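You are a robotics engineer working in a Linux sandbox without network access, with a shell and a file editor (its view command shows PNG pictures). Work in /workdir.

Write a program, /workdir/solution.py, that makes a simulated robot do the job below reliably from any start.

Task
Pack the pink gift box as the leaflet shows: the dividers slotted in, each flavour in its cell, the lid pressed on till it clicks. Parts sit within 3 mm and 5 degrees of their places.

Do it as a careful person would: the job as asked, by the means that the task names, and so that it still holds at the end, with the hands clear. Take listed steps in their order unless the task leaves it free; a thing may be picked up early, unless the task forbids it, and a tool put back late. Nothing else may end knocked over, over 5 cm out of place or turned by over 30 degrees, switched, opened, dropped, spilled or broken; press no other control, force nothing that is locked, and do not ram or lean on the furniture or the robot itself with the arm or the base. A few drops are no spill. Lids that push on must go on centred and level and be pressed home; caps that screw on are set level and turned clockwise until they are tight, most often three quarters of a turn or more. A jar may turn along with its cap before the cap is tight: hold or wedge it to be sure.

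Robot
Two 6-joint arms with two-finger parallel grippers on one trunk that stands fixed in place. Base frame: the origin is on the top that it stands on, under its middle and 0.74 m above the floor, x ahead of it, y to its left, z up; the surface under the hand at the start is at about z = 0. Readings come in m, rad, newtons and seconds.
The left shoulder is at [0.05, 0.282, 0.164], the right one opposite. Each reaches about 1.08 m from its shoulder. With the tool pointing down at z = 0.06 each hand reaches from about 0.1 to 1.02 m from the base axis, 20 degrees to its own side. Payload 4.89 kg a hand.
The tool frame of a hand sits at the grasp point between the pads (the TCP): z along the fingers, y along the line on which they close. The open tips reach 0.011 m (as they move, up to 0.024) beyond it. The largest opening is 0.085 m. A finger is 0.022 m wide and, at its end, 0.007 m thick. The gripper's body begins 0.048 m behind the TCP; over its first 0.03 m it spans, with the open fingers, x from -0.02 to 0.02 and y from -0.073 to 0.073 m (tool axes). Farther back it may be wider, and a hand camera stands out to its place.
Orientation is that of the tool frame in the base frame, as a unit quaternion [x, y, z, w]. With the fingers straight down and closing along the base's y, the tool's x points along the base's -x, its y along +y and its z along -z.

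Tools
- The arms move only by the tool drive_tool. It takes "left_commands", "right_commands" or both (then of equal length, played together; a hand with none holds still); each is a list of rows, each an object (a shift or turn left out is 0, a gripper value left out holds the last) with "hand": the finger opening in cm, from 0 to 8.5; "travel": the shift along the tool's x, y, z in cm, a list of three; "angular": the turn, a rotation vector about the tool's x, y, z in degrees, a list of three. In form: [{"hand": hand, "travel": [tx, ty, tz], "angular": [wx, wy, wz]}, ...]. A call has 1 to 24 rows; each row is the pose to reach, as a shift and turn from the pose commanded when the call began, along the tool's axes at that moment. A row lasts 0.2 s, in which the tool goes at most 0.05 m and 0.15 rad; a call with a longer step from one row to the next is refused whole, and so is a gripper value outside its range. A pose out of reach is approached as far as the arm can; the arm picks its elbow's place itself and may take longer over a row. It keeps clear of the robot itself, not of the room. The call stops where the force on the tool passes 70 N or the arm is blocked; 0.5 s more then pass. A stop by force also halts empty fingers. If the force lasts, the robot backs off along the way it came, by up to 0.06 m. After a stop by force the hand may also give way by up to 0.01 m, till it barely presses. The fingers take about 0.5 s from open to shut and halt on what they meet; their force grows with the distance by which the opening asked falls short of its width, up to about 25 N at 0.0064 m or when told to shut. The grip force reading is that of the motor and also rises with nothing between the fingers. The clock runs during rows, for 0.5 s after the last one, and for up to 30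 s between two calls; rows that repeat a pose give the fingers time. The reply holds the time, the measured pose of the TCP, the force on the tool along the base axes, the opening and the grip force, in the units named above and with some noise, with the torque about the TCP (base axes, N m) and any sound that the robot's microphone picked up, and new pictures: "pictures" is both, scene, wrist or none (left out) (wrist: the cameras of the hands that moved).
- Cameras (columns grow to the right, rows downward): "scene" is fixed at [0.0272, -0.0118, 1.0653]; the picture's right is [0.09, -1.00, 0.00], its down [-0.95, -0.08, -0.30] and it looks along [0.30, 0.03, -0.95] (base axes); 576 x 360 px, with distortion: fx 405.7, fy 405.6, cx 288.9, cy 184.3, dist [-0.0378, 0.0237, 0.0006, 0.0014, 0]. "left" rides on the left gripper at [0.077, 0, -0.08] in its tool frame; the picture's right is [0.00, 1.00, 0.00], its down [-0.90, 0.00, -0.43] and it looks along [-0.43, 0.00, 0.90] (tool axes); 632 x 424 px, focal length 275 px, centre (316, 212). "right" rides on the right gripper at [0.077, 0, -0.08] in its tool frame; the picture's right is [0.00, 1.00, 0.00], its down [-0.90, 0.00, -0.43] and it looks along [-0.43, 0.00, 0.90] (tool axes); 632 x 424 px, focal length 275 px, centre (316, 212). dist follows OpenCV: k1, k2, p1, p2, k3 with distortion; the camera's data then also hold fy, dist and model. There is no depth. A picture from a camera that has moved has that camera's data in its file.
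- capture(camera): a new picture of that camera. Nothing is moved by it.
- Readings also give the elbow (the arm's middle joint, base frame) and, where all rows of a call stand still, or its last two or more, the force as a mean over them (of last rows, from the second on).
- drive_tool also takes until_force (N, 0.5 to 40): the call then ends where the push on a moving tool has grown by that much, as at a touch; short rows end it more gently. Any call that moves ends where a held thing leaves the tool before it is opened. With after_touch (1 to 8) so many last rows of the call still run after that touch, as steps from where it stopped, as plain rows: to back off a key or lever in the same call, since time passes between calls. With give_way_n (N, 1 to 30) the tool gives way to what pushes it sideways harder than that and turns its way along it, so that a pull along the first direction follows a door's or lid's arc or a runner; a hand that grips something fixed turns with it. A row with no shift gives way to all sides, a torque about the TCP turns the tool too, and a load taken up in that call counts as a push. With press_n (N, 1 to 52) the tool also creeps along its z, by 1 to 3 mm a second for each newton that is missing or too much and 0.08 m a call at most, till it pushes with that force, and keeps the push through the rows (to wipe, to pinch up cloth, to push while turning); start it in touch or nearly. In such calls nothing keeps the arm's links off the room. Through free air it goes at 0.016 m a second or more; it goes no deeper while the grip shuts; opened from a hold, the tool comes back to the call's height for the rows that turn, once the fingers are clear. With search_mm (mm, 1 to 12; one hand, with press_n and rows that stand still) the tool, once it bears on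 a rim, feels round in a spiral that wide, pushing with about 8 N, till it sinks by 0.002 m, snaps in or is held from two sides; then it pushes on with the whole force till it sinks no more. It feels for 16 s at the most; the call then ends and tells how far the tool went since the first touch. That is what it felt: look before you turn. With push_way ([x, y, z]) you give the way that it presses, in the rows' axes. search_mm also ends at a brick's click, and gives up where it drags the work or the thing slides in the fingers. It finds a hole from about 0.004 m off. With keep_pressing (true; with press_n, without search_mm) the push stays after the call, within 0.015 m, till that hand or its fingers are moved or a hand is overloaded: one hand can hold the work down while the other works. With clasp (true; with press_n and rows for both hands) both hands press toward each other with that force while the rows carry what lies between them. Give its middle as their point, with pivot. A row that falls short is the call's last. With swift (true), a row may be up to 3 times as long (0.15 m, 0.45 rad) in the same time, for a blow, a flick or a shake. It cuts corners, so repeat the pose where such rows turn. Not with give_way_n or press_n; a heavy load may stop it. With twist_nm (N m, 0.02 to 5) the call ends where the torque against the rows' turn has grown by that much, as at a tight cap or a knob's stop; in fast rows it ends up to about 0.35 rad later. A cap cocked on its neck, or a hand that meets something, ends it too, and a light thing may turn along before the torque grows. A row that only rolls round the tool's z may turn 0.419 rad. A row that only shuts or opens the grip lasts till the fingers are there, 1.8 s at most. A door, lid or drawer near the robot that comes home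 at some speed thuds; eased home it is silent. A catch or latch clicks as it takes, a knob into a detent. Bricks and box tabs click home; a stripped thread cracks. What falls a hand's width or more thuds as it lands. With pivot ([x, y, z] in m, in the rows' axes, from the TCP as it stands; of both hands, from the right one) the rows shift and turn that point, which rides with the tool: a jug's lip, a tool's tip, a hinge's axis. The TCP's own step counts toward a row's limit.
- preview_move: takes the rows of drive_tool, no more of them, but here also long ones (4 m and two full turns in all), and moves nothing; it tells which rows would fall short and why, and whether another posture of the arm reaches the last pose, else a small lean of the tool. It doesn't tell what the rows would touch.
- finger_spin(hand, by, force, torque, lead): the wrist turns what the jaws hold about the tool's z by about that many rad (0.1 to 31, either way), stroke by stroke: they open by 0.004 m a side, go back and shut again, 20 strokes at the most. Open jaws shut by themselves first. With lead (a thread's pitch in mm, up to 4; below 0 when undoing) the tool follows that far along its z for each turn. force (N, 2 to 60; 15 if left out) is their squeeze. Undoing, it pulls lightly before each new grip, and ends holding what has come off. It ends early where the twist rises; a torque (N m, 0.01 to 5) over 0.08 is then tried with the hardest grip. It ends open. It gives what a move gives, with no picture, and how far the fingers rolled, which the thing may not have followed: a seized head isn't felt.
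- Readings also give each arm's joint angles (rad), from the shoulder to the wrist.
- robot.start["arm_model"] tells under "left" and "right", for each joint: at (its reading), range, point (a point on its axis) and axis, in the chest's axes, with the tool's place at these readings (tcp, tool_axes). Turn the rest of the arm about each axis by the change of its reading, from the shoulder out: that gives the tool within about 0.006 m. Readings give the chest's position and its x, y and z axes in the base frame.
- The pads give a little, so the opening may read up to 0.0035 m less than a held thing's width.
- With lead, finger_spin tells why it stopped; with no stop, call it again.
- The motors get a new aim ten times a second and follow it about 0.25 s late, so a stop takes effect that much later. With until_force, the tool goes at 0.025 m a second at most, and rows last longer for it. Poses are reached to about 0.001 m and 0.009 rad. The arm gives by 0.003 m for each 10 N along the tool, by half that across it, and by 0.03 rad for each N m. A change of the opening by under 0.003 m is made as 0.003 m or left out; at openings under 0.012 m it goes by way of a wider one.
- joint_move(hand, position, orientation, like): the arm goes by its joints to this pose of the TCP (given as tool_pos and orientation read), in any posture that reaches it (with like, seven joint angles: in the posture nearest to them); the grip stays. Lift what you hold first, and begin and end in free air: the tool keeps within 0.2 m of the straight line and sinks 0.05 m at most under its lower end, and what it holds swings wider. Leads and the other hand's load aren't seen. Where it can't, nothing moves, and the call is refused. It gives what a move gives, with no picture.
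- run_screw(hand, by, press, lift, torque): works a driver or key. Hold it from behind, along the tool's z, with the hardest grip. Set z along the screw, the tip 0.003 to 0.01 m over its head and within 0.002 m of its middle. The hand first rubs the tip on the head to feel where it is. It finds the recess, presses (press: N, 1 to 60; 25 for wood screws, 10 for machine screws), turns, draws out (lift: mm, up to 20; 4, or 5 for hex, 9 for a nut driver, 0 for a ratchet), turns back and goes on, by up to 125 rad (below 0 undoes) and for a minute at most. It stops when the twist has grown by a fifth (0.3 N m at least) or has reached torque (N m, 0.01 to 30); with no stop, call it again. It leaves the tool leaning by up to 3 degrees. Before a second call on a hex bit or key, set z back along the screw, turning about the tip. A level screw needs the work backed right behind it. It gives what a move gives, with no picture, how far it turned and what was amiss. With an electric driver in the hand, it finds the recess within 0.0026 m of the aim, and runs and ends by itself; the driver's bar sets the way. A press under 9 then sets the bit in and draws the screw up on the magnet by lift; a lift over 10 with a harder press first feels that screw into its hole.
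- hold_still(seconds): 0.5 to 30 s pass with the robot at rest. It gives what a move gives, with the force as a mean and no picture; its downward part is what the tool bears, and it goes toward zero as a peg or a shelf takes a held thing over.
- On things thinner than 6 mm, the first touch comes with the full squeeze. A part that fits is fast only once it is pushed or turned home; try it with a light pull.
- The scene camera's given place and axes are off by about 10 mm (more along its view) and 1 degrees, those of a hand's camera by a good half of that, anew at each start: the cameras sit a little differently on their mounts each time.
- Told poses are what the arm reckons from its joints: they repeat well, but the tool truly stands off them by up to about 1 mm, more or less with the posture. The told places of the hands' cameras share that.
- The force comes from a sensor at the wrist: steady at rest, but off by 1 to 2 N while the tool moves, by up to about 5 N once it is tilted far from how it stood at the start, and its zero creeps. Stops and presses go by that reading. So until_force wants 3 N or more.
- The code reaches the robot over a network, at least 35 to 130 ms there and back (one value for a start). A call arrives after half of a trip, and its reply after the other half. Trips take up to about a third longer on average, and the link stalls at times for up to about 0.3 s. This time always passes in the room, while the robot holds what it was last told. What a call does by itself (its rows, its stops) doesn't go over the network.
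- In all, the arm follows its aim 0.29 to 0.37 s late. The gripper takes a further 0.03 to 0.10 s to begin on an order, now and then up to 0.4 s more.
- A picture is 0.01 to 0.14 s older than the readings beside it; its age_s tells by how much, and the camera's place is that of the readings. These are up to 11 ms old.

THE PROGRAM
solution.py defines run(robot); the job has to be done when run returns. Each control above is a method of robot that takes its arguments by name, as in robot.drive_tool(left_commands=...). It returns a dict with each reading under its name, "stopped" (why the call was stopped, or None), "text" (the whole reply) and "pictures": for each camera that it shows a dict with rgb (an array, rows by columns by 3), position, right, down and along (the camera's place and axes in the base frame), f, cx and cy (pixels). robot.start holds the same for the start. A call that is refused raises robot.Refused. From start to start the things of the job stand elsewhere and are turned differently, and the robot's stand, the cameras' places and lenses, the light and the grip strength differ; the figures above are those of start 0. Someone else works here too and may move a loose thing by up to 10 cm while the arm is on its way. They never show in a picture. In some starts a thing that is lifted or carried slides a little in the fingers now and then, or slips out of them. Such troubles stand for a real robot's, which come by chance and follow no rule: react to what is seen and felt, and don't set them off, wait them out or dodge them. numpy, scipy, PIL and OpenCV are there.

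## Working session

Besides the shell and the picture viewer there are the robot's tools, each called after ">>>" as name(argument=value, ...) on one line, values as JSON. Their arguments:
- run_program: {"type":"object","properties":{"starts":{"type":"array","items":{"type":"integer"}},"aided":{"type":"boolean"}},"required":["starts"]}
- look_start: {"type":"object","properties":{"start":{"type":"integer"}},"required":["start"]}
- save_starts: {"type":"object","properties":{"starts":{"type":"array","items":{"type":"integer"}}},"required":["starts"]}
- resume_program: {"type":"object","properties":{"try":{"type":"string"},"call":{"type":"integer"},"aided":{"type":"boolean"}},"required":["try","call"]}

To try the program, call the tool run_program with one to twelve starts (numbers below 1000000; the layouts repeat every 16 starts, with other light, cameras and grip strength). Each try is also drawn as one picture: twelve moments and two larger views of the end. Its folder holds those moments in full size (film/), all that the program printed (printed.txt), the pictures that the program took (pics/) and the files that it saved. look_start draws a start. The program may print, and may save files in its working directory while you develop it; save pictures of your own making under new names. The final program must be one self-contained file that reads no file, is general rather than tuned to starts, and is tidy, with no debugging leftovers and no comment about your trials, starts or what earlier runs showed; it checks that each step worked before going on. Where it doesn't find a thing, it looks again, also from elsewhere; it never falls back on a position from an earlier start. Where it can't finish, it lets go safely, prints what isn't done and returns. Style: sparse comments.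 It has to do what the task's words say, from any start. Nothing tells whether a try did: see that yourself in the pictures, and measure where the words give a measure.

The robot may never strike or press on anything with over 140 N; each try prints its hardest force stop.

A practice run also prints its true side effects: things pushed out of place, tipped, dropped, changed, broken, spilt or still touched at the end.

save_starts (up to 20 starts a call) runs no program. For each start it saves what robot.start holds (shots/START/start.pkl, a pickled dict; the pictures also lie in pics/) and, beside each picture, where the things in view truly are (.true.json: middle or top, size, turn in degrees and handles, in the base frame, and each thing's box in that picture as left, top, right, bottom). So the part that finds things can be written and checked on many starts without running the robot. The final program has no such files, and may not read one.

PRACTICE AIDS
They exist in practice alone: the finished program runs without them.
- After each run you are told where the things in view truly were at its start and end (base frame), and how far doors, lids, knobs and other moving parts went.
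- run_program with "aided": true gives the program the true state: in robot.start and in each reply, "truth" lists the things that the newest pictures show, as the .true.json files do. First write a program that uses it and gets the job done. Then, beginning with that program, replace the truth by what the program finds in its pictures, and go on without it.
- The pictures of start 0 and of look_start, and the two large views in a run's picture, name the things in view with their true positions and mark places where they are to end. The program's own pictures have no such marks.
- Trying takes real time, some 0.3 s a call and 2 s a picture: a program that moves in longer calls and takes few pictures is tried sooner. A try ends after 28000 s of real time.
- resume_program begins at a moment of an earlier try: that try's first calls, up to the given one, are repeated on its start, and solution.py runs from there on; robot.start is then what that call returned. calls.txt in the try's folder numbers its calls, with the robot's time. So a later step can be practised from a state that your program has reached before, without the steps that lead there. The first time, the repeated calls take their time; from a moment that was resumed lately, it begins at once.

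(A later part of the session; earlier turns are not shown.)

```bash
cd /workdir && cat src/a_head.py src/b_shapes.py src/c_see.py
```

```text
"""Packs the pink gift box: teal divider, white dividers, crackers by flavour, lid."""
import collections
import copy
import itertools

import cv2
import numpy as np
from scipy import ndimage
from scipy.spatial.transform import Rotation

X, Y, Z = np.eye(3)


class Trouble(Exception):
    """A step could not be done."""


def spin(axis, angle):
    return Rotation.from_rotvec(np.asarray(axis, float) * angle).as_matrix()


def pose(position=(0, 0, 0), axes=np.eye(3)):
    out = np.eye(4)
    out[:3, :3], out[:3, 3] = axes, position
    return out


def shift(x=0.0, y=0.0, z=0.0):
    return pose((x, y, z))


def turn(axis, angle):
    return pose(axes=spin(axis, angle))


def upright(position, yaw):
    return pose(position, spin(Z, yaw))


def pointing_down(position, yaw, lean=0.0):
    return upright(position, yaw) @ turn(Y, np.pi + lean)


def inverse(frame):
    return pose(-frame[:3, :3].T @ frame[:3, 3], frame[:3, :3].T)


def apply(frame, points):
    return np.asarray(points) @ frame[:3, :3].T + frame[:3, 3]


def yaw_of(frame):
    return np.arctan2(frame[1, 0], frame[0, 0])


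def rotvec(frame):
    return Rotation.from_matrix(frame[:3, :3]).as_rotvec()


def norm(vectors):
    return np.linalg.norm(vectors, axis=-1)


def unit(vectors):
    return vectors / np.maximum(norm(vectors), 1e-12)[..., None]


def gap(a, b):
    """Distance and angle between two frames."""
    return norm(a[:3, 3] - b[:3, 3]), norm(rotvec(inverse(a) @ b))


def blend(a, b, share):
    return pose(a[:3, 3] + share * (b[:3, 3] - a[:3, 3]), a[:3, :3] @ spin(rotvec(inverse(a) @ b), share))


# ---------------------------------------------------------------- the parts

def corners(low, high):
    return np.array(list(itertools.product(*zip(low, high))))


def slab(length, width, bottom, top, stuff, x=0.0, y=0.0):
    return (x - length / 2, y - width / 2, bottom), (x + length / 2, y + width / 2, top), stuff


class Shape:
    """A part as a union of blocks; x runs along it and z points up from the middle of its foot.

    creased lists the axes whose faces stand out from their neighbours when they are uppermost.
    """

    def __init__(self, blocks, spacing=0.003, creased=()):
        self.creased, self.hidden, self.unchecked = creased, -1.0, ()
        self.low, self.high = (np.array([item[i] for item in blocks]) for i in (0, 1))
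        names = [item[2] for item in blocks]
        self.stuff = np.array(names + [""])
        self.rank = np.array([len(names) - names.index(name) for name in names] + [0])
        self.size = self.high.max(0) - self.low.min(0)
        self.top = self.high[:, 2].max()
        self.corners = corners(self.low.min(0), self.high.max(0))
        self.middle = self.corners.mean(0)
        points, tangents = [], []
        for low, high, name in zip(self.low, self.high, names):
            for a, b in itertools.combinations(corners(low, high), 2):
                along, length = unit(b - a), norm(b - a)
                if np.count_nonzero(along) == 1 and length > 0.004 and name not in FLAVOURS:
                    count, inset = max(6, round(length / spacing)), min(0.003, 0.35 * length) * along
                    points += list(np.linspace(a + inset, b - inset, count))
                    tangents += [along] * count
        self.points, self.tangents = np.array(points), np.array(tangents)

    def above(self, height):
        """The shape without what a rack or the box hides."""
        part, kept = copy.copy(self), self.points[:, 2] > height
        part.points, part.tangents, part.hidden = self.points[kept], self.tangents[kept], height
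        return part

    def in_hand(self):
        """The shape from close by, where a divider's creases are faint and a filling glares."""
        part = copy.copy(self)
        part.creased, part.unchecked = self.creased if self.stuff[0] == "biscuit" else (), FLAVOURS
        return part

    def cast(self, eye, rays):
        """The first block that each ray meets (-1 for none), the axis of the face it meets, and how far off."""
        rays = np.where(np.abs(rays) < 1e-9, 1e-9, rays)[:, None]
        first, second = (self.low - eye) / rays, (self.high - eye) / rays
        entry = np.minimum(first, second)
        far = np.where((entry.max(2) < np.maximum(first, second).min(2)) & (entry.max(2) > 0), entry.max(2), np.inf)
        hit, rows = far.argmin(1), np.arange(len(far))
        return np.where(np.isfinite(far.min(1)), hit, -1), entry[rows, hit].argmax(1), far.min(1)


def biscuit(side):
    return slab(0.0595, 0.0048, 0.001, 0.0605, "biscuit", y=side * 0.00805)


def cracker(flavour):
    filling = [slab(0.0566 - 2 * a, 0.0113, 0.002 + b, 0.0586 - b, flavour) for a, b in ((0, 0.006), (0.002, 0.002), (0.006, 0))]
    return Shape([biscuit(-1), biscuit(1)] + filling, creased=(0, 2))


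def gift_box(stuff):
    return Shape([slab(0.156, 0.1151, 0.042, 0.045, stuff), slab(0.1641, 0.1231, 0.0321, 0.0328, stuff),
                  slab(0.1537, 0.1127, 0, 0.042, stuff)], spacing=0.005)


FLAVOURS = ("pandan", "vanilla", "chocolate")
SHAPES = {
    "box": gift_box("pink"),
    "box under lid": gift_box("pale pink"),
    "teal": Shape([slab(0.1075, 0.0093, 0, 0.0184, "teal"), slab(0.0245, 0.0093, 0.017, 0.0392, "teal")]
                  + [slab(0.029, 0.0093, 0.017, 0.0392, "teal", side * 0.03925) for side in (-1, 1)]),
    "white": Shape([slab(0.1485, 0.0098, 0.02, 0.0392, "white")]
                   + [slab(0.0685, 0.0098, 0, 0.022, "white", side * 0.04) for side in (-1, 1)], creased=(0, 1, 2)),
    "lid": Shape([slab(0.0583, 0.0113, 0.0406, 0.0623, "pink")], spacing=0.002),
    **{flavour: cracker(flavour) for flavour in FLAVOURS}}
BULK = {"box": (0.164, 0.123, 0.046), "teal": (0.108, 0.01, 0.04), "white": (0.149, 0.01, 0.04),
        "lid": (0.163, 0.122, 0.04), **dict.fromkeys(FLAVOURS, (0.061, 0.022, 0.061))}


def symmetries(kind):
    """The turns that leave a part as it is."""
    centre = shift(*SHAPES[kind].middle)
    return [centre @ turn(Y, quarter * np.pi / 2) @ turn(Z, flip) @ inverse(centre)
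            for quarter in range(4 if kind in FLAVOURS else 1) for flip in (0, np.pi)]


# The leaflet's steps, each with the part's place in the box's frame.
FLOOR, RIM, LID_SEAT = 0.004, 0.046, 0.034
FROM_ABOVE = (("vanilla", "chocolate"), ("chocolate", "pandan"), ("pandan", "vanilla"))
STEPS = ([("teal", upright((0, 0, FLOOR), np.pi / 2))]
         + [("white", shift(0, side * 0.0185, FLOOR)) for side in (-1, 1)]
         + [(flavour, shift(0.0765 * (row.index(flavour) - 0.5), 0.037 * (1 - number), FLOOR))
            for flavour in FLAVOURS for number, row in enumerate(FROM_ABOVE) if flavour in row]
         + [("lid", shift(z=LID_SEAT))])


# ---------------------------------------------------------------- seeing

TABLE_TINT = np.array([1.0, 0.96, 0.87], np.float32)
HUES = {"pink": (353, 17, 0.2), "pale pink": (357, 19, 0.06), "teal": (158, 33, 0.11), "pandan": (95, 27, 0.22),
        "vanilla": (56, 11, 0.3), "biscuit": (35, 9, 0.38), "chocolate": (12, 16, 0.14)}
EDGE_TINTS = {"pink": (1, -1.04, 0), "pale pink": (2.5, -2.6, 0), "teal": (-1.4, 1, 0.5)}


def told_camera(shot):
    return pose(shot["position"], Rotation.from_matrix(np.c_[shot["right"], shot["down"], shot["along"]]).as_matrix())


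def ramp(value, low, high):
    return np.clip((value - low) / (high - low), 0, 1)


def sample(image, pixels):
    pixels = np.asarray(pixels, np.float32)
    grid = pixels.reshape(len(pixels), -1, 2)
    values = cv2.remap(image, grid, None, cv2.INTER_LINEAR, borderMode=cv2.BORDER_CONSTANT)
    return values.reshape(pixels.shape[:-1] + image.shape[2:])


def gripper_corners(opening):
    half, reach = opening / 2, finger_reach(opening)
    solids = [corners((-0.038, -0.04, -0.1), (0.038, 0.04, -0.066))]
    for side in ([1, 1, 1], [1, -1, 1]):
        pad = corners((-0.011, half, reach - 0.04), (0.011, half + 0.011, reach - 0.001))
        link = corners((-0.014, half - 0.001, reach - 0.06), (0.014, half + 0.023, reach - 0.034))
        root = corners((-0.02, 0.008, -0.09), (0.02, 0.045 + 0.35 * half, -0.07))
        solids += [np.vstack([pad, link]) * side, np.vstack([link, root]) * side]
    return solids


class Picture:
    """One picture of a hand camera, with its colours taken relative to the table's."""

    def __init__(self, arm, shot, opening):
        self.arm, self.told, self.opening = arm, told_camera(shot), opening
        self.focal, self.middle = shot["f"], np.array([shot["cx"], shot["cy"]]) - 0.5
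        rgb = cv2.GaussianBlur(shot["rgb"].astype(np.float32), (0, 0), 0.7)
        few = rgb[::4, ::4].reshape(-1, 3)
        pale = few[(few.min(1) > 0.62 * few.max(1)) & (few.max(1) > 0.5 * np.percentile(few.max(1), 90))]
        self.rgb = rgb / np.median(pale if len(pale) > 200 else few, 0) * TABLE_TINT
        self.maps = {}

    @property
    def camera(self):
        return self.told @ self.arm.lens

    @property
    def tool(self):
        return self.told @ inverse(self.arm.mount)

    def project(self, points, camera=None):
        local = apply(inverse(self.camera if camera is None else camera), points)
        return self.middle + self.focal * local[..., :2] / np.maximum(local[..., 2:], 1e-3)

    def rays(self, pixels):
        flat = (pixels - self.middle) / self.focal
        return np.concatenate([flat, np.ones_like(flat[..., :1])], -1) @ self.camera[:3, :3].T

    def colour(self, name):
        """How much each pixel looks like the named stuff, from 0 to 1."""
        if name not in self.maps:
            hue, strength, light = cv2.split(cv2.cvtColor(self.rgb, cv2.COLOR_RGB2HSV))
            if name == "white":
                likeness = ramp(strength, 0.3, 0.2) * ramp(light, 0.3, 0.45)
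            else:
                middle, spread, least = HUES[name]
                off = np.abs((hue - middle + 180) % 360 - 180)
                likeness = ramp(off, spread + 3, spread - 3) * ramp(strength, least - 0.06, least + 0.06) * ramp(light, 0.08, 0.14)
                if name == "chocolate":
                    likeness *= ramp(light, 0.9, 0.7) * ramp(strength, 0.8, 0.66)
            self.maps[name] = likeness.astype(np.float32)
        return self.maps[name]

    def brightness(self):
        """High where a pixel is lighter and less yellow than the table."""
        return 3 * np.clip(self.rgb[..., 2], 0.75, 1.15) + 3 * np.clip(self.rgb[..., 2] - self.rgb[..., 0], -0.15, 0)

    def baked(self):
        """High on biscuit, which is lighter than the wooden racks."""
        return self.colour("biscuit") * ramp(self.rgb[..., 0], 0.4, 1.0)

    def open_view(self, covers=()):
        """1 where neither the gripper nor one of the covers (corner points) is in the way."""
        mask = np.ones(self.rgb.shape[:2], np.uint8)
        for points in [apply(self.tool, solid) for solid in gripper_corners(self.opening)] + list(covers):
            outline = cv2.convexHull(np.clip(self.project(points), -5000, 5000).round().astype(np.int32))
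            cv2.fillConvexPoly(mask, outline, 0)
        margin = 5 if self.arm.calibrated else 41
        return cv2.erode(mask, np.ones((margin, margin), np.uint8)).astype(np.float32)

    def shows(self, point):
        return sample(self.open_view(), self.project(point[None]))[0] > 0.99

    def edges(self, shape, frame, mask):
        """Points on the shape's visible edges, their outward normals in the picture, and what lies inside."""
        points = apply(frame, shape.points)
        pixels = self.project(points)
        along = self.project(points + 0.001 * shape.tangents @ frame[:3, :3].T) - pixels
        normals = unit(along) @ [[0, 1], [-1, 0]]
        eye = apply(inverse(frame), self.camera[:3, 3])
        (a, a_face, a_far), (b, b_face, b_far) = (
            shape.cast(eye, self.rays(pixels + side * normals) @ frame[:3, :3]) for side in (-0.6, 0.6))
        depth = apply(inverse(self.camera), points)[:, 2]
        uppermost = np.abs(frame[2, :3]).argmax()
        a_top, b_top = a_face == uppermost, b_face == uppermost
        swap = (shape.rank[b] > shape.rank[a]) | ((shape.rank[b] == shape.rank[a]) & b_top & ~a_top)
        normals[swap] *= -1
        inner, on_top = np.where(swap, b, a), np.where(swap, b_top, a_top)
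        differ = (shape.stuff[a] != shape.stuff[b]) | ((uppermost in shape.creased) & (a_top != b_top))
        seen = np.maximum(a_far, b_far) > depth - 0.002
        keep = differ & seen & (inner >= 0) & (sample(mask, pixels) > 0.99)
        keep &= norm(along) > 0.25 * self.focal * 0.001 / np.abs(depth)
        return shape.points[keep], pixels[keep], normals[keep], shape.stuff[inner[keep]], on_top[keep]

    def faces(self, shape, frame, mask):
        """Pixels that the shape should fill, with the stuff at each."""
        outline = self.project(apply(frame, shape.corners))
        low, high = np.maximum(outline.min(0), 0), np.minimum(outline.max(0), mask.shape[::-1])
        pixels = low + np.random.default_rng(0).random((700, 2)) * np.maximum(high - low, 0)
        eye, rays = apply(inverse(frame), self.camera[:3, 3]), self.rays(pixels) @ frame[:3, :3]
        hit, _, far = shape.cast(eye, rays)
        keep = (hit >= 0) & (eye[2] + np.minimum(far, 9) * rays[:, 2] > shape.hidden) & (sample(mask, pixels) > 0.99)
        return pixels[keep], shape.stuff[hit[keep]]

    def snap_to_edges(self, shape, frame, mask, reach):
        """For each visible edge point: where the picture shows it along its normal, and how clearly."""
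        points, pixels, normals, stuff, on_top = self.edges(shape, frame, mask)
        if not len(points):
            return points, pixels, normals, np.zeros(0)
        offsets = np.arange(-reach - 2.5, reach + 2.6, 0.5)
        lines = pixels[:, None] + offsets[:, None] * normals[:, None]
        sideways = (normals @ [[0, 1], [-1, 0]])[:, None]
        profile = np.mean([sample(self.rgb, lines + step * sideways) for step in (-2, -1, 0, 1, 2)], 0)
        change = profile[:, 6:-4] - profile[:, 4:-6]
        slope = norm(change)
        fits = sample(mask, lines)[:, 10:] * sample(mask, lines)[:, :-10]
        for name in set(stuff):
            mine = stuff == name
            if name in EDGE_TINTS:
                slope[mine] = np.maximum(-change[mine] @ EDGE_TINTS[name], 0)
            like = sample(self.colour(name), lines[mine])
            inside, outside = np.maximum(like[:, :-10], like[:, 2:-8]), np.minimum(like[:, 10:], like[:, 8:-2])
            top, darker = on_top[mine, None], change[mine][..., 2 if name == "white" else 0] < 0
            by_colour = ramp(inside - outside, 0, 0.6)
            if name == "white":
                fits[mine] *= inside * np.where(top & ~darker, 0.25, 1)
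            elif name == "biscuit":
                fits[mine] *= np.maximum(by_colour, 0.8 * inside * (top & darker))
            else:
                fits[mine] *= by_colour
        merit = fits * slope / (slope + np.where(stuff == "white", 0.02, 0.06)[:, None])
        at = np.argmax(merit * (1 - 0.3 * (offsets[5:-5] / reach) ** 2), 1)
        rows = np.arange(len(at))
        clear = merit[rows, at]
        for _ in range(3):
            at = np.clip(at, 1, slope.shape[1] - 2)
            at = at - 1 + np.argmax([slope[rows, at - 1], slope[rows, at], slope[rows, at + 1]], 0)
        clear *= (at > 0) & (at < slope.shape[1] - 1)
        at = np.clip(at, 1, slope.shape[1] - 2)
        before, peak, after = (slope[rows, at + step] for step in (-1, 0, 1))
        fine = np.clip(0.5 * (after - before) / np.maximum(2 * peak - before - after, 1e-6), -1, 1)
        return points, pixels + (offsets[5:-5][at] + 0.5 * fine)[:, None] * normals, normals, clear


def nudge(change):
    return pose(change[:3], Rotation.from_rotvec(change[3:6]).as_matrix())


def no_covers(picture):
    return ()


def fit(shape, frame, pictures, slack, reaches=(8, 5, 3, 2), covers=no_covers, calibrate=False):
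    """Moves the frame till the shape's edges lie on those in the pictures.

    slack holds the expected error along and about the frame's axes; covers gives what hides the shape in a
    picture. With calibrate the camera's mount is solved too. Returns the frame and the share of visible edge
    points that were found where they belong.
    """
    spread = np.r_[slack, np.array([0.006, 0.006, 0.012, 0.01, 0.01, 0.01]) * calibrate]
    free = np.flatnonzero(spread)
    change, start, arm = np.zeros(12), frame, pictures[0].arm
    lens = arm.lens
    masks = [picture.open_view(covers(picture)) for picture in pictures]
    for reach in reaches:
        found = [picture.snap_to_edges(shape, frame, mask, reach) for picture, mask in zip(pictures, masks)]
        clear = np.concatenate([edge[3] for edge in found])
        if len(clear) < min(12, len(free)):
            return start, 0.0

        def misses(trial):
            moved, bent = start @ nudge(trial), lens @ nudge(trial[6:])
            return np.concatenate([
                np.sum((picture.project(apply(moved, points), picture.told @ bent if calibrate else None)
                        - pixels) * normals, 1) for picture, (points, pixels, normals, _) in zip(pictures, found)])

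        miss = misses(change)
        slopes = np.stack([(misses(change + 1e-5 * np.eye(12)[i]) - miss) / 1e-5 for i in free], 1)
        step = np.zeros(len(free))
        for scale in (reach, reach / 2, reach / 3, reach / 4, reach / 4):
            weights = clear ** 2 / (1 + ((miss + slopes @ step) / scale) ** 2) ** 2
            step = -np.linalg.solve(slopes.T * weights @ slopes + np.diag(spread[free] ** -2.0),
                                    slopes.T @ (weights * miss) + change[free] / spread[free] ** 2)
        change[free] += step
        frame = start @ nudge(change)
        if calibrate:
            arm.lens = lens @ nudge(change[6:])
    fit.last = (found, miss + slopes @ step, clear, slopes, weights)  #DBG
    return frame, float(np.mean(ramp(clear, 0.15, 0.45) * ramp(np.abs(miss + slopes @ step), 1.6, 0.8)))
```

```bash
cd /workdir && sed -n 296,460p src/e_job.py
```

```text
    def match_box(self, box, pictures):
        """How sure it is that the box is near this frame, and the fitted frame; a far shift has to fit clearly better."""
        near, far = (fit(self.box_shape(), box, pictures, (0.01, 0.01, 0, 0, 0, 0.1), reaches,
                         lambda picture: self.covers(picture, box)) for reaches in ((3, 3, 2), (8, 5, 3, 2)))
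        frame, quality = near if gap(near[0], far[0])[0] > 0.002 and near[1] > far[1] - 0.08 else far
        return quality, frame

    def see_box(self, pictures, least=0.5):
        """Updates the box's place; False if it is not where it was."""
        sure, box = self.match_box(self.box, pictures)
        print("box", round(sure, 2), (box - self.box)[:2, 3] * 1000, np.degrees(yaw_of(inverse(self.box) @ box)).round(2))  #DBG
        if sure > least:
            self.box = box
        return sure > least

    def seek_box(self):
        for attempt in range(4):
            pictures = self.survey(self.arm) if attempt else self.views_around(self.box[:3, 3])
            plan = plan_view(pictures, evidence_for(self.box_shape().stuff[0]), 0.04, WORK_MIDDLE, WORK_RADIUS)
            starts = [upright((x, y, 0), yaw) for x, y, yaw in bars(plan, WORK_MIDDLE, *BULK["box"][:2], 5, rim_score)]
            found = [self.match_box(self.facing(start), pictures) for start in starts if self.may_be_loose("box", start)]
            sure, box = max(found, key=lambda item: item[0], default=(0, None))
            print("sought box", sure, box is not None and box[:2, 3])  #DBG
            if sure > 0.6:
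                self.box = box
                return
        raise Trouble("the box was not found")

    def look_over(self, point):
        """Looks round a point, and brings the box and the loose parts there up to date."""
        self.arm.set_grip(0.085)
        pictures = self.views_around(point)
        if norm(point[:2] - self.box[:2, 3]) < 0.1 and not self.see_box(pictures):
            self.seek_box()
        self.note(pictures, point[:2], 0.2)

    # ---- picking

    def is_barred(self, arm, heading, tool):
        """Whether the robot has turned down a pose like this one."""
        return any(which is arm and heading <= parked and np.all(np.less(gap(tool, other), (0.012, 0.1)))
                   for which, parked, other in self.barred)

    def ways_in(self, arm, heading, kind, hold, place):
        """The turns of the place that the arm can set the part into, as (clearance, place)."""
        parked = self.other(arm).as_obstacles(self.other(arm).parked(heading))[:8]
        opening, ways = let_go(kind, SHAPES[kind].size[1]), []
        for turned in (place, place @ turn(Z, np.pi)):
            tool = self.box @ turned @ inverse(hold)
            if not self.is_barred(arm, heading, tool):
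                ways.append((self.room_at(arm, tool, opening, parked), turned))
        return [way for way in ways if way[0] > 0]

    def plans(self, kind, frame, place):
        """Ways to pick the part, as (arm, the other's heading, the part's frame, grip, opening), the best first."""
        plans = []
        for arm, heading in itertools.product(self.arms, (NEAR_PARK, FAR_PARK)):
            other = self.other(arm)
            parked = other.as_obstacles(other.parked(heading))[:8]
            change = 0.004 * (arm is not self.arm) + 0.002 * (not other.is_parked(heading))
            for same, grip in itertools.product(symmetries(kind), [*top_grips(kind), *edge_grips(kind)]):
                tool, hold = frame @ same @ grip.tool, inverse(grip.tool)
                if tool[2, 2] > -0.65:
                    continue
                ways = self.ways_in(arm, heading, kind, hold, place) if is_from_top(hold) else [(0.025, place)]
                at_box = max((room for room, _ in ways), default=-0.05)
                lifted = arm.clearance([shift(z=CARRY) @ tool], MAST + parked, grip.width, load_spheres(kind, hold))[0]
                for spare in (0.022, 0.008):
                    opening = grip.width + spare
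                    room = min(self.room_at(arm, tool, opening, parked), lifted)
                    risk = 0.05 * sum(norm(tool[:3, 3] - point) < 0.015 and opening > wide - 0.001 for point, wide in self.missed)
                    tips = apply(tool, corners((-0.011, -opening / 2 - 0.007, 0.022), (0.011, opening / 2 + 0.007, 0.022)))
                    if tips[:, 2].min() < 0.026 and not is_from_top(hold):
                        risk += 5 * np.clip(0.005 - self.bare_room(tips), 0, 0.02)
                    if room > 0:
                        cost = grip.cost + change + risk + 0.03 * tool[2, 2] - min(room, at_box) - 0.5 * spare
                        plans.append((cost, arm, heading, frame @ same, grip, opening))
        return [plan[1:] for plan in sorted(plans, key=lambda plan: plan[0])]

    def approach(self, kind, frame, place):
        """Brings a hand over the part; returns the part's frame as that hand takes it, and the grip."""
        plans = (plan for plan in self.plans(kind, frame, place) if not self.is_barred(*plan[:2], plan[2] @ plan[3].tool))
        for arm, heading, frame, grip, opening in itertools.islice(plans, 24):
            self.work_with(arm, heading)
            arm.set_grip(opening)
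            if self.try_go(arm, backed(frame @ grip.tool)) and arm.reaches([frame @ grip.tool, shift(z=0.05) @ backed(frame @ grip.tool, 0.025)]):
                print("plan", kind, arm.side, heading, round(grip.cost, 3), round(opening, 4), frame[:3, 3] * 1000)  #DBG
                return frame, grip
            self.barred.append((arm, heading, frame @ grip.tool))
        print("no plan", kind, frame[:3, 3])  #DBG
        return None, None

    def search(self):
        if self.searches == 6:
            raise Trouble("it was not found within reach")
        self.work_with(self.other(self.arm) if self.searches % 2 else self.arm)
        self.arm.set_grip(0.085)
        self.note(self.survey(self.arm))
        self.searches += 1

    def look_closely(self, kind, frame):
        """Matches the part under the hand; returns how sure that is, and its frame."""
        pictures, along = [self.arm.look()], (0, 0.007, -0.007, 0.014, -0.014)
        askew = is_askew(frame) or bool(self.missed)
        seen, fitted = match_loose(kind, frame, pictures, along, askew)
        if seen > 0.3 or self.upset:
            pictures += self.side_view(self.arm)
            seen, fitted = match_loose(kind, fitted, pictures, along[:3], askew)
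        if self.upset or 0.3 < seen < 0.6:
            rivals = find_tumbled(kind, pictures, middle_of(kind, frame), 0.12)
            seen, fitted = ranked([(seen, fitted)] + [rival for rival in rivals if overlap(kind, frame, rival[1])])[0]
        if kind in FLAVOURS and is_lying(fitted) and len(pictures) == 2:
            seen, fitted = ranked(match_face(match_face(start, pictures)[1], pictures) for start in (frame, fitted) if is_lying(start))[0]
        return seen, min((fitted @ same for same in symmetries(kind)), key=lambda turned: gap(frame, turned)[1])

    def fetch(self, kind, place):
        for _ in range(14):
            while not self.loose[kind]:
                self.search()
            sure, known = self.loose[kind].pop(0)
            frame, grip = self.approach(kind, known, place)
            if grip is None:
                continue
            seen, fitted = self.look_closely(kind, frame)
            print("close", round(seen, 2), (inverse(frame) @ fitted)[:3, 3] * 1000, np.degrees(rotvec(inverse(frame) @ fitted)), fitted[:3, 3] * 1000)  #DBG
            if seen < 0.4:
                if sure > 0.5:
                    self.look_over(frame[:3, 3])
                continue
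            self.loose[kind].insert(0, (1.0, fitted))
            if np.all(np.less(gap(frame, fitted), (0.007, 0.15))):
                self.take(self.arm, kind, fitted, grip)
                self.loose[kind].pop(0)
                return self.rise(self.arm)
        raise Trouble("it could not be picked up")

    def take(self, arm, kind, frame, grip):
        tool, opening = frame @ grip.tool, arm.grip
        arm.move([backed(tool, 0.06), backed(tool, 0.035)], rest=2)
        free, arm.aim = arm.force, blend(arm.aim, arm.tool, 0.6)
        if arm.follow([tool], pace=0.05, rest=2, until_force=5) and norm(arm.force - free) < 3:
            arm.set_grip(squeeze(kind, grip.width))
            print("gripped", arm.opening, arm.reply[arm.side + "_finger_force"], arm.force)  #DBG
            if abs(arm.opening - grip.width) < 0.003 and arm.reply[arm.side + "_finger_force"] > 4:
                self.arm = arm
                return self.hold(kind, centred(kind, inverse(arm.tool) @ frame))
            arm.set_grip(opening)
        print("missed", arm.force - free, (inverse(tool) @ arm.tool)[:3, 3] * 1000)  #DBG
        self.missed.append((tool[:3, 3], opening))
        arm.move([backed(arm.aim, 0.04)], pace=0.25)
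        raise Trouble("the fingers did not get it")

    def hold(self, kind, frame):
        self.held = kind, frame
        self.arm.load = load_spheres(kind, frame)

    def see_held(self, picture):
        """Measures how far the part has slid or turned between the fingers."""
        kind, hold = self.held
        slack = (0.0015, 0.001, 0.004, 0, 0.006, 0.01) if is_from_top(hold) else (0.002, 0.004, 0.001, 0.01, 0.01, 0.03)
        for pivots, least in (((0,), 0.55), (np.array([0, 1, -1, 2, -2, 3, -3, 4, -4]) * 0.16, 0.35)):
            starts = [picture.tool @ shift(x, 0, z) @ turn(Y, pivot) @ hold
                      for pivot, x, z in itertools.product(pivots, (0, 0.007, -0.007), (0, 0.007))]
            sure, frame = best_match(SHAPES[kind].in_hand(), starts, [picture], slack)
            change = inverse(picture.tool @ hold) @ frame  #DBG
```

```bash
cd /workdir && cat src/c_find.py
```

```text
# ---------------------------------------------------------------- finding

CELL = 0.002


def plan_view(pictures, evidence, height, middle, radius):
    """The pictures' mean evidence on a level square; rows run along y and columns along x."""
    steps = np.arange(-round(radius / CELL), round(radius / CELL) + 1) * CELL
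    points = np.stack(np.broadcast_arrays(middle[0] + steps, middle[1] + steps[:, None], height), -1)
    total, count = np.zeros((2, len(steps), len(steps)), np.float32)
    for picture in pictures:
        pixels = picture.project(points)
        seen = sample(picture.open_view(), pixels) > 0.99
        total += seen * sample(evidence(picture), pixels)
        count += seen
    return np.where(count > 0, total / np.maximum(count, 1), np.nan)


def evidence_for(stuff):
    return Picture.brightness if stuff == "white" else lambda picture: picture.colour(stuff)


def bar_score(view, length, width):
    """How well a solid bar along the columns stands out at each cell; the view holds evidence and where it is known."""
    third, across = round(length / 3 / CELL), round((width / 2 + 0.005) / CELL)
    core, strip = (cv2.blur(view, (third | 1, rows | 1)) for rows in (round(0.7 * width / CELL), 3))
    known = (core[..., 1] > 0.5) & (strip[..., 1] > 0.5)
    core, strip = (mean[..., 0] / np.maximum(mean[..., 1], 0.01) for mean in (core, strip))
    ridge = known * (core - np.maximum(np.roll(strip, across, 0), np.roll(strip, -across, 0)))
    parts = np.array([np.roll(ridge, third * k, 1) for k in range(-2, 3)])
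    return (parts[1:4].min(0) + parts[1:4].mean(0) - np.maximum(parts[::4].max(0), 0)) / 2


def rim_score(view, length, width):
    steps = np.abs(np.arange(-50, 51) * CELL)
    beyond = np.maximum(steps - length / 2, steps[:, None] - width / 2)
    rim, around = np.abs(beyond + 0.007) < 0.004, np.abs(beyond - 0.011) < 0.004
    return cv2.filter2D(view[..., 0], -1, (rim / rim.sum() - around / around.sum()).astype(np.float32))


def bars(plan, middle, length, width, most, scoring=bar_score):
    """The places (x, y, yaw) where the plan view best shows an oblong of this size."""
    view, centre = np.dstack([np.nan_to_num(plan), np.isfinite(plan)]).astype(np.float32), (len(plan) - 1) / 2
    peaks = []
    for yaw in np.linspace(0, np.pi, 36, endpoint=False):
        warp = cv2.getRotationMatrix2D((centre, centre), np.degrees(yaw), 1)
        score = scoring(cv2.warpAffine(view, warp, plan.shape), length, width)
        for row, column in np.argwhere((score > 0.05) & (score == cv2.dilate(score, np.ones((9, 15))))):
            place = middle[:2] + spin(Z, yaw)[:2, :2] @ [column - centre, row - centre] * CELL
            peaks.append((score[row, column], *place, yaw))
    best = []
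    for peak in sorted(peaks, reverse=True):
        if len(best) < most and all(np.hypot(peak[1] - other[1], peak[2] - other[2]) > max(0.025, length / 4) for other in best):
            best.append(peak)
    bars.last = best  #DBG
    return [peak[1:] for peak in best]


def is_lying(frame):
    return bool(abs(frame[2, 1]) > 0.6)


def likeness(shape, frame, pictures, covers=no_covers):
    """How well the colours inside the shape's outline agree with it; a lying cracker hides its filling."""
    shares = {}
    for picture in pictures:
        pixels, stuff = picture.faces(shape, frame, picture.open_view(covers(picture)))
        for name in set(stuff) - set(FLAVOURS if is_lying(frame) else shape.unchecked):
            shares.setdefault(name, []).extend(sample(picture.colour(name), pixels[stuff == name]).ravel())
    return min((np.mean(values) for values in shares.values()), default=0.0)


def match(shape, frame, pictures, slack, covers=no_covers):
    """How sure it is, from 0 to 1, that the shape is near the frame, and its fitted frame."""
    frame, quality = fit(shape, frame, pictures, slack, covers=covers)
    match.last = quality, likeness(shape, frame, pictures, covers)  #DBG
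    return quality * ramp(likeness(shape, frame, pictures, covers), 0.15, 0.6), frame


def best_match(shape, starts, pictures, slack, covers=no_covers):
    """The best match from several starts, with a leaning to the first."""
    found = [match(shape, start, pictures, slack, covers) for start in starts]
    return max(found, key=lambda item: item[0] - np.dot(gap(item[1], starts[0]), (6, 0.1)))


def is_askew(frame):
    return np.abs(frame[2, :3]).max() < 0.997 or frame[2, 3] > 0.014


def match_loose(kind, frame, pictures, along=(0,), askew=False):
    """Matches a part that rests somewhere, from starts shifted along it."""
    shape, slack = SHAPES[kind], (0.01, 0.01, 0.004, 0.01, 0.05, 0.1)
    if askew:
        slack = 0.01, 0.01, 0.01, 0.15, 0.15, 0.15
    elif kind == "lid":
        slack = 0.01, 0.01, 0, 0, 0, 0.1
    elif is_lying(frame):
        slack = 0.01, 0.002, 0.01, 0.02, 0.1, 0.02
    elif kind in FLAVOURS:
        shape, slack = shape.above(0.02), (0.01, 0.01, 0.003, 0.01, 0.01, 0.1)
    sure, frame = best_match(shape, [frame @ shift(step) for step in along], pictures, slack)
    return sure, shift(z=-min(0, frame[2, 3], *apply(frame, shape.corners)[:, 2])) @ frame


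def match_face(frame, pictures):
    """Matches a lying cracker, in the plane where the mottling of its upper face agrees between two pictures."""
    side, steps = np.sign(frame[2, 1]), np.linspace(-0.018, 0.018, 24)
    shape = Shape([biscuit(side)])
    face = shift(*shape.middle + side * shape.size[1] / 2 * Y)
    grid = np.stack(np.broadcast_arrays(steps, 0.0, steps[:, None]), -1)
    mottling = [picture.rgb[..., 1] - cv2.GaussianBlur(picture.rgb[..., 1], (0, 0), 6) for picture in pictures]

    def plane(change):
        return frame @ face @ nudge(np.array([0, change[0], 0, change[1], 0, change[2]]))

    def agreement(change):
        first, second = (sample(image, picture.project(apply(plane(change), grid))).ravel()
                         for image, picture in zip(mottling, pictures))
        return unit(first - first.mean()) @ unit(second - second.mean())

    best = max(itertools.product(np.linspace(-0.02, 0.02, 17), *[np.linspace(-0.4, 0.4, 5)] * 2), key=agreement)
    for scale in 0.6 ** np.arange(7):
        best = max(best + scale * np.array(list(itertools.product((0, -1, 1), repeat=3))) * (0.0015, 0.12, 0.12), key=agreement)
    match_face.last = agreement(best)  #DBG
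    starts = [plane(best) @ shift(x, 0, z) @ inverse(face) for x, z in itertools.product((0, -0.008, 0.008), repeat=2)]
    sure, fitted = best_match(shape, starts, pictures, (0.01, 0, 0.01, 0, 0.1, 0))
    return min(1, 1.3 * sure) * ramp(agreement(best), 0.4, 0.7), fitted


def middle_of(kind, frame):
    return apply(frame, SHAPES[kind].middle)


def overlap(kind, a, b):
    """Whether two frames would put parts of this kind into each other."""
    spine = apply(inverse(a) @ b, np.linspace(-0.5, 0.5, 9)[:, None] * X * BULK[kind] + SHAPES[kind].middle)
    return (np.abs(spine - SHAPES[kind].middle) < np.add(BULK[kind], 0.016) / 2).all(1).any()


def find(kind, pictures, middle, radius, lying=False):
    """The likeliest frames of parts of this kind, as (sureness, frame), the best first."""
    shape = SHAPES[kind]
    length, thick = shape.size[:2]
    if lying:
        stuff, width, height = shape.stuff[0], shape.top, thick
        rests = [turn(Z, flip) @ shift(0, width / 2, thick / 2) @ turn(X, np.pi / 2) for flip in (0, np.pi)]
    else:
        foot = 0.008 if kind in FLAVOURS else 0
        stuff, width, height = shape.stuff[-2], 0.012 if foot else thick, shape.top + foot
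        rests = [shift(z=foot)]
    places = bars(plan_view(pictures, evidence_for(stuff), height, middle, radius), middle, length, width, 8)
    found = [match_loose(kind, upright((x, y, 0), yaw) @ rest, pictures) for x, y, yaw in places for rest in rests]
    return distinct(kind, found)


def find_tumbled(kind, pictures, middle, radius):
    """Like find, for a part that may have come to rest aslant or on top of something."""
    shape, found = SHAPES[kind], []
    length, thick, tall = shape.size
    for roll, lift in itertools.product(np.linspace(0, np.pi / 2, 1 if kind == "lid" else 5), (0.004, 0.022, 0.042)):
        width, height = np.abs(spin(X, roll)[1:, 1:]) @ (thick, tall)
        level = lift + shape.top - tall + height / 2
        if roll:
            evidence, seen_at = Picture.baked if kind in FLAVOURS else evidence_for(kind), level + thick / 2
        else:
            evidence, seen_at, width = evidence_for(shape.stuff[-2]), level + tall / 2, min(thick, 0.012)
        rolls = {roll, -roll} | ({np.pi - roll, roll - np.pi} if roll > 1 and kind not in FLAVOURS else set())
        pitches = (0, 0.03 / length, -0.03 / length) if roll in (0, np.pi / 2) else (0,)
        for x, y, yaw in bars(plan_view(pictures, evidence, seen_at, middle, radius), middle, length, width, 3):
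            for pitch, rolled in itertools.product(pitches, rolls):
                start = upright((x, y, level), yaw) @ turn(Y, pitch) @ turn(X, rolled) @ shift(*-shape.middle)
                found.append(match_loose(kind, start, pictures, askew=True))
    found = [match_loose(kind, frame, pictures, askew=True) for _, frame in ranked(found)[:30]]
    return distinct(kind, [(0.92 * sure, frame) for sure, frame in found])


def ranked(found):
    return sorted(found, key=lambda item: -item[0])


def distinct(kind, found):
    best = []
    for sure, frame in ranked(found):
        if not any(overlap(kind, frame, other) for _, other in best):
            best.append((sure, frame))
    return best


def find_leaflet(pictures):
    """The frame of the leaflet's foot (x along it, z up its face) and its width, from its print seen twice."""
    finder, marks = cv2.SIFT_create(1200), []
    for picture in pictures:
        grey = np.clip(picture.rgb.mean(2) * 190, 0, 255).astype(np.uint8)
        spots, traits = finder.detectAndCompute(grey, picture.open_view().astype(np.uint8))
        if len(spots) > 1:
            marks.append((picture.camera[:3, 3], unit(picture.rays(np.array([spot.pt for spot in spots]))), traits))
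    points = [np.zeros((0, 3))]
    for (eye_a, rays_a, traits_a), (eye_b, rays_b, traits_b) in itertools.combinations(marks, 2):
        pairs = np.array([(first.queryIdx, first.trainIdx) for first, second in cv2.BFMatcher().knnMatch(traits_a, traits_b, 2)
                          if first.distance < 0.8 * second.distance], int).reshape(-1, 2)
        a, b = rays_a[pairs[:, 0]], rays_b[pairs[:, 1]]
        across = np.cross(a, b)
        on_a, on_b = (eye + ray * (np.sum(np.cross(eye_b - eye_a, other) * across, 1) / (norm(across) ** 2 + 1e-9))[:, None]
                      for eye, ray, other in ((eye_a, a, b), (eye_b, b, a)))
        points.append(on_a[(norm(on_a - on_b) < 0.003) & (norm(across) > 0.12) & (on_a[:, 2] > 0.02) & (on_a[:, 2] < 0.28)])
    points = np.vstack(points)
    best = np.zeros((0, 3)), None
    for three in points[np.random.default_rng(0).integers(len(points), size=(1500, 3))] if len(points) else ():
        normal = unit(np.cross(three[1] - three[0], three[2] - three[0]))
        on = points[np.abs((points - three[0]) @ normal) < 0.004]
        if 0.2 < abs(normal[2]) < 0.8 and np.sum(on[:, 2] > 0.075) > np.sum(best[0][:, 2] > 0.075):
            best = on, normal * np.sign(normal[2])
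    on, normal = best
    find_leaflet.last = len(on), np.sum(on[:, 2] > 0.075), len(points)  #DBG
    if np.sum(on[:, 2] > 0.075) < 8:
        return None
    along = unit(np.cross(Z, normal))
    up = np.cross(normal, along)
    ends = np.percentile(on[on[:, 2] > 0.075] @ along, [1, 99])
    foot = on.mean(0) - up * on[:, 2].mean() / up[2] + along * (ends.mean() - on.mean(0) @ along)
    return pose(foot, np.c_[along, -normal, up]), ends[1] - ends[0]
```

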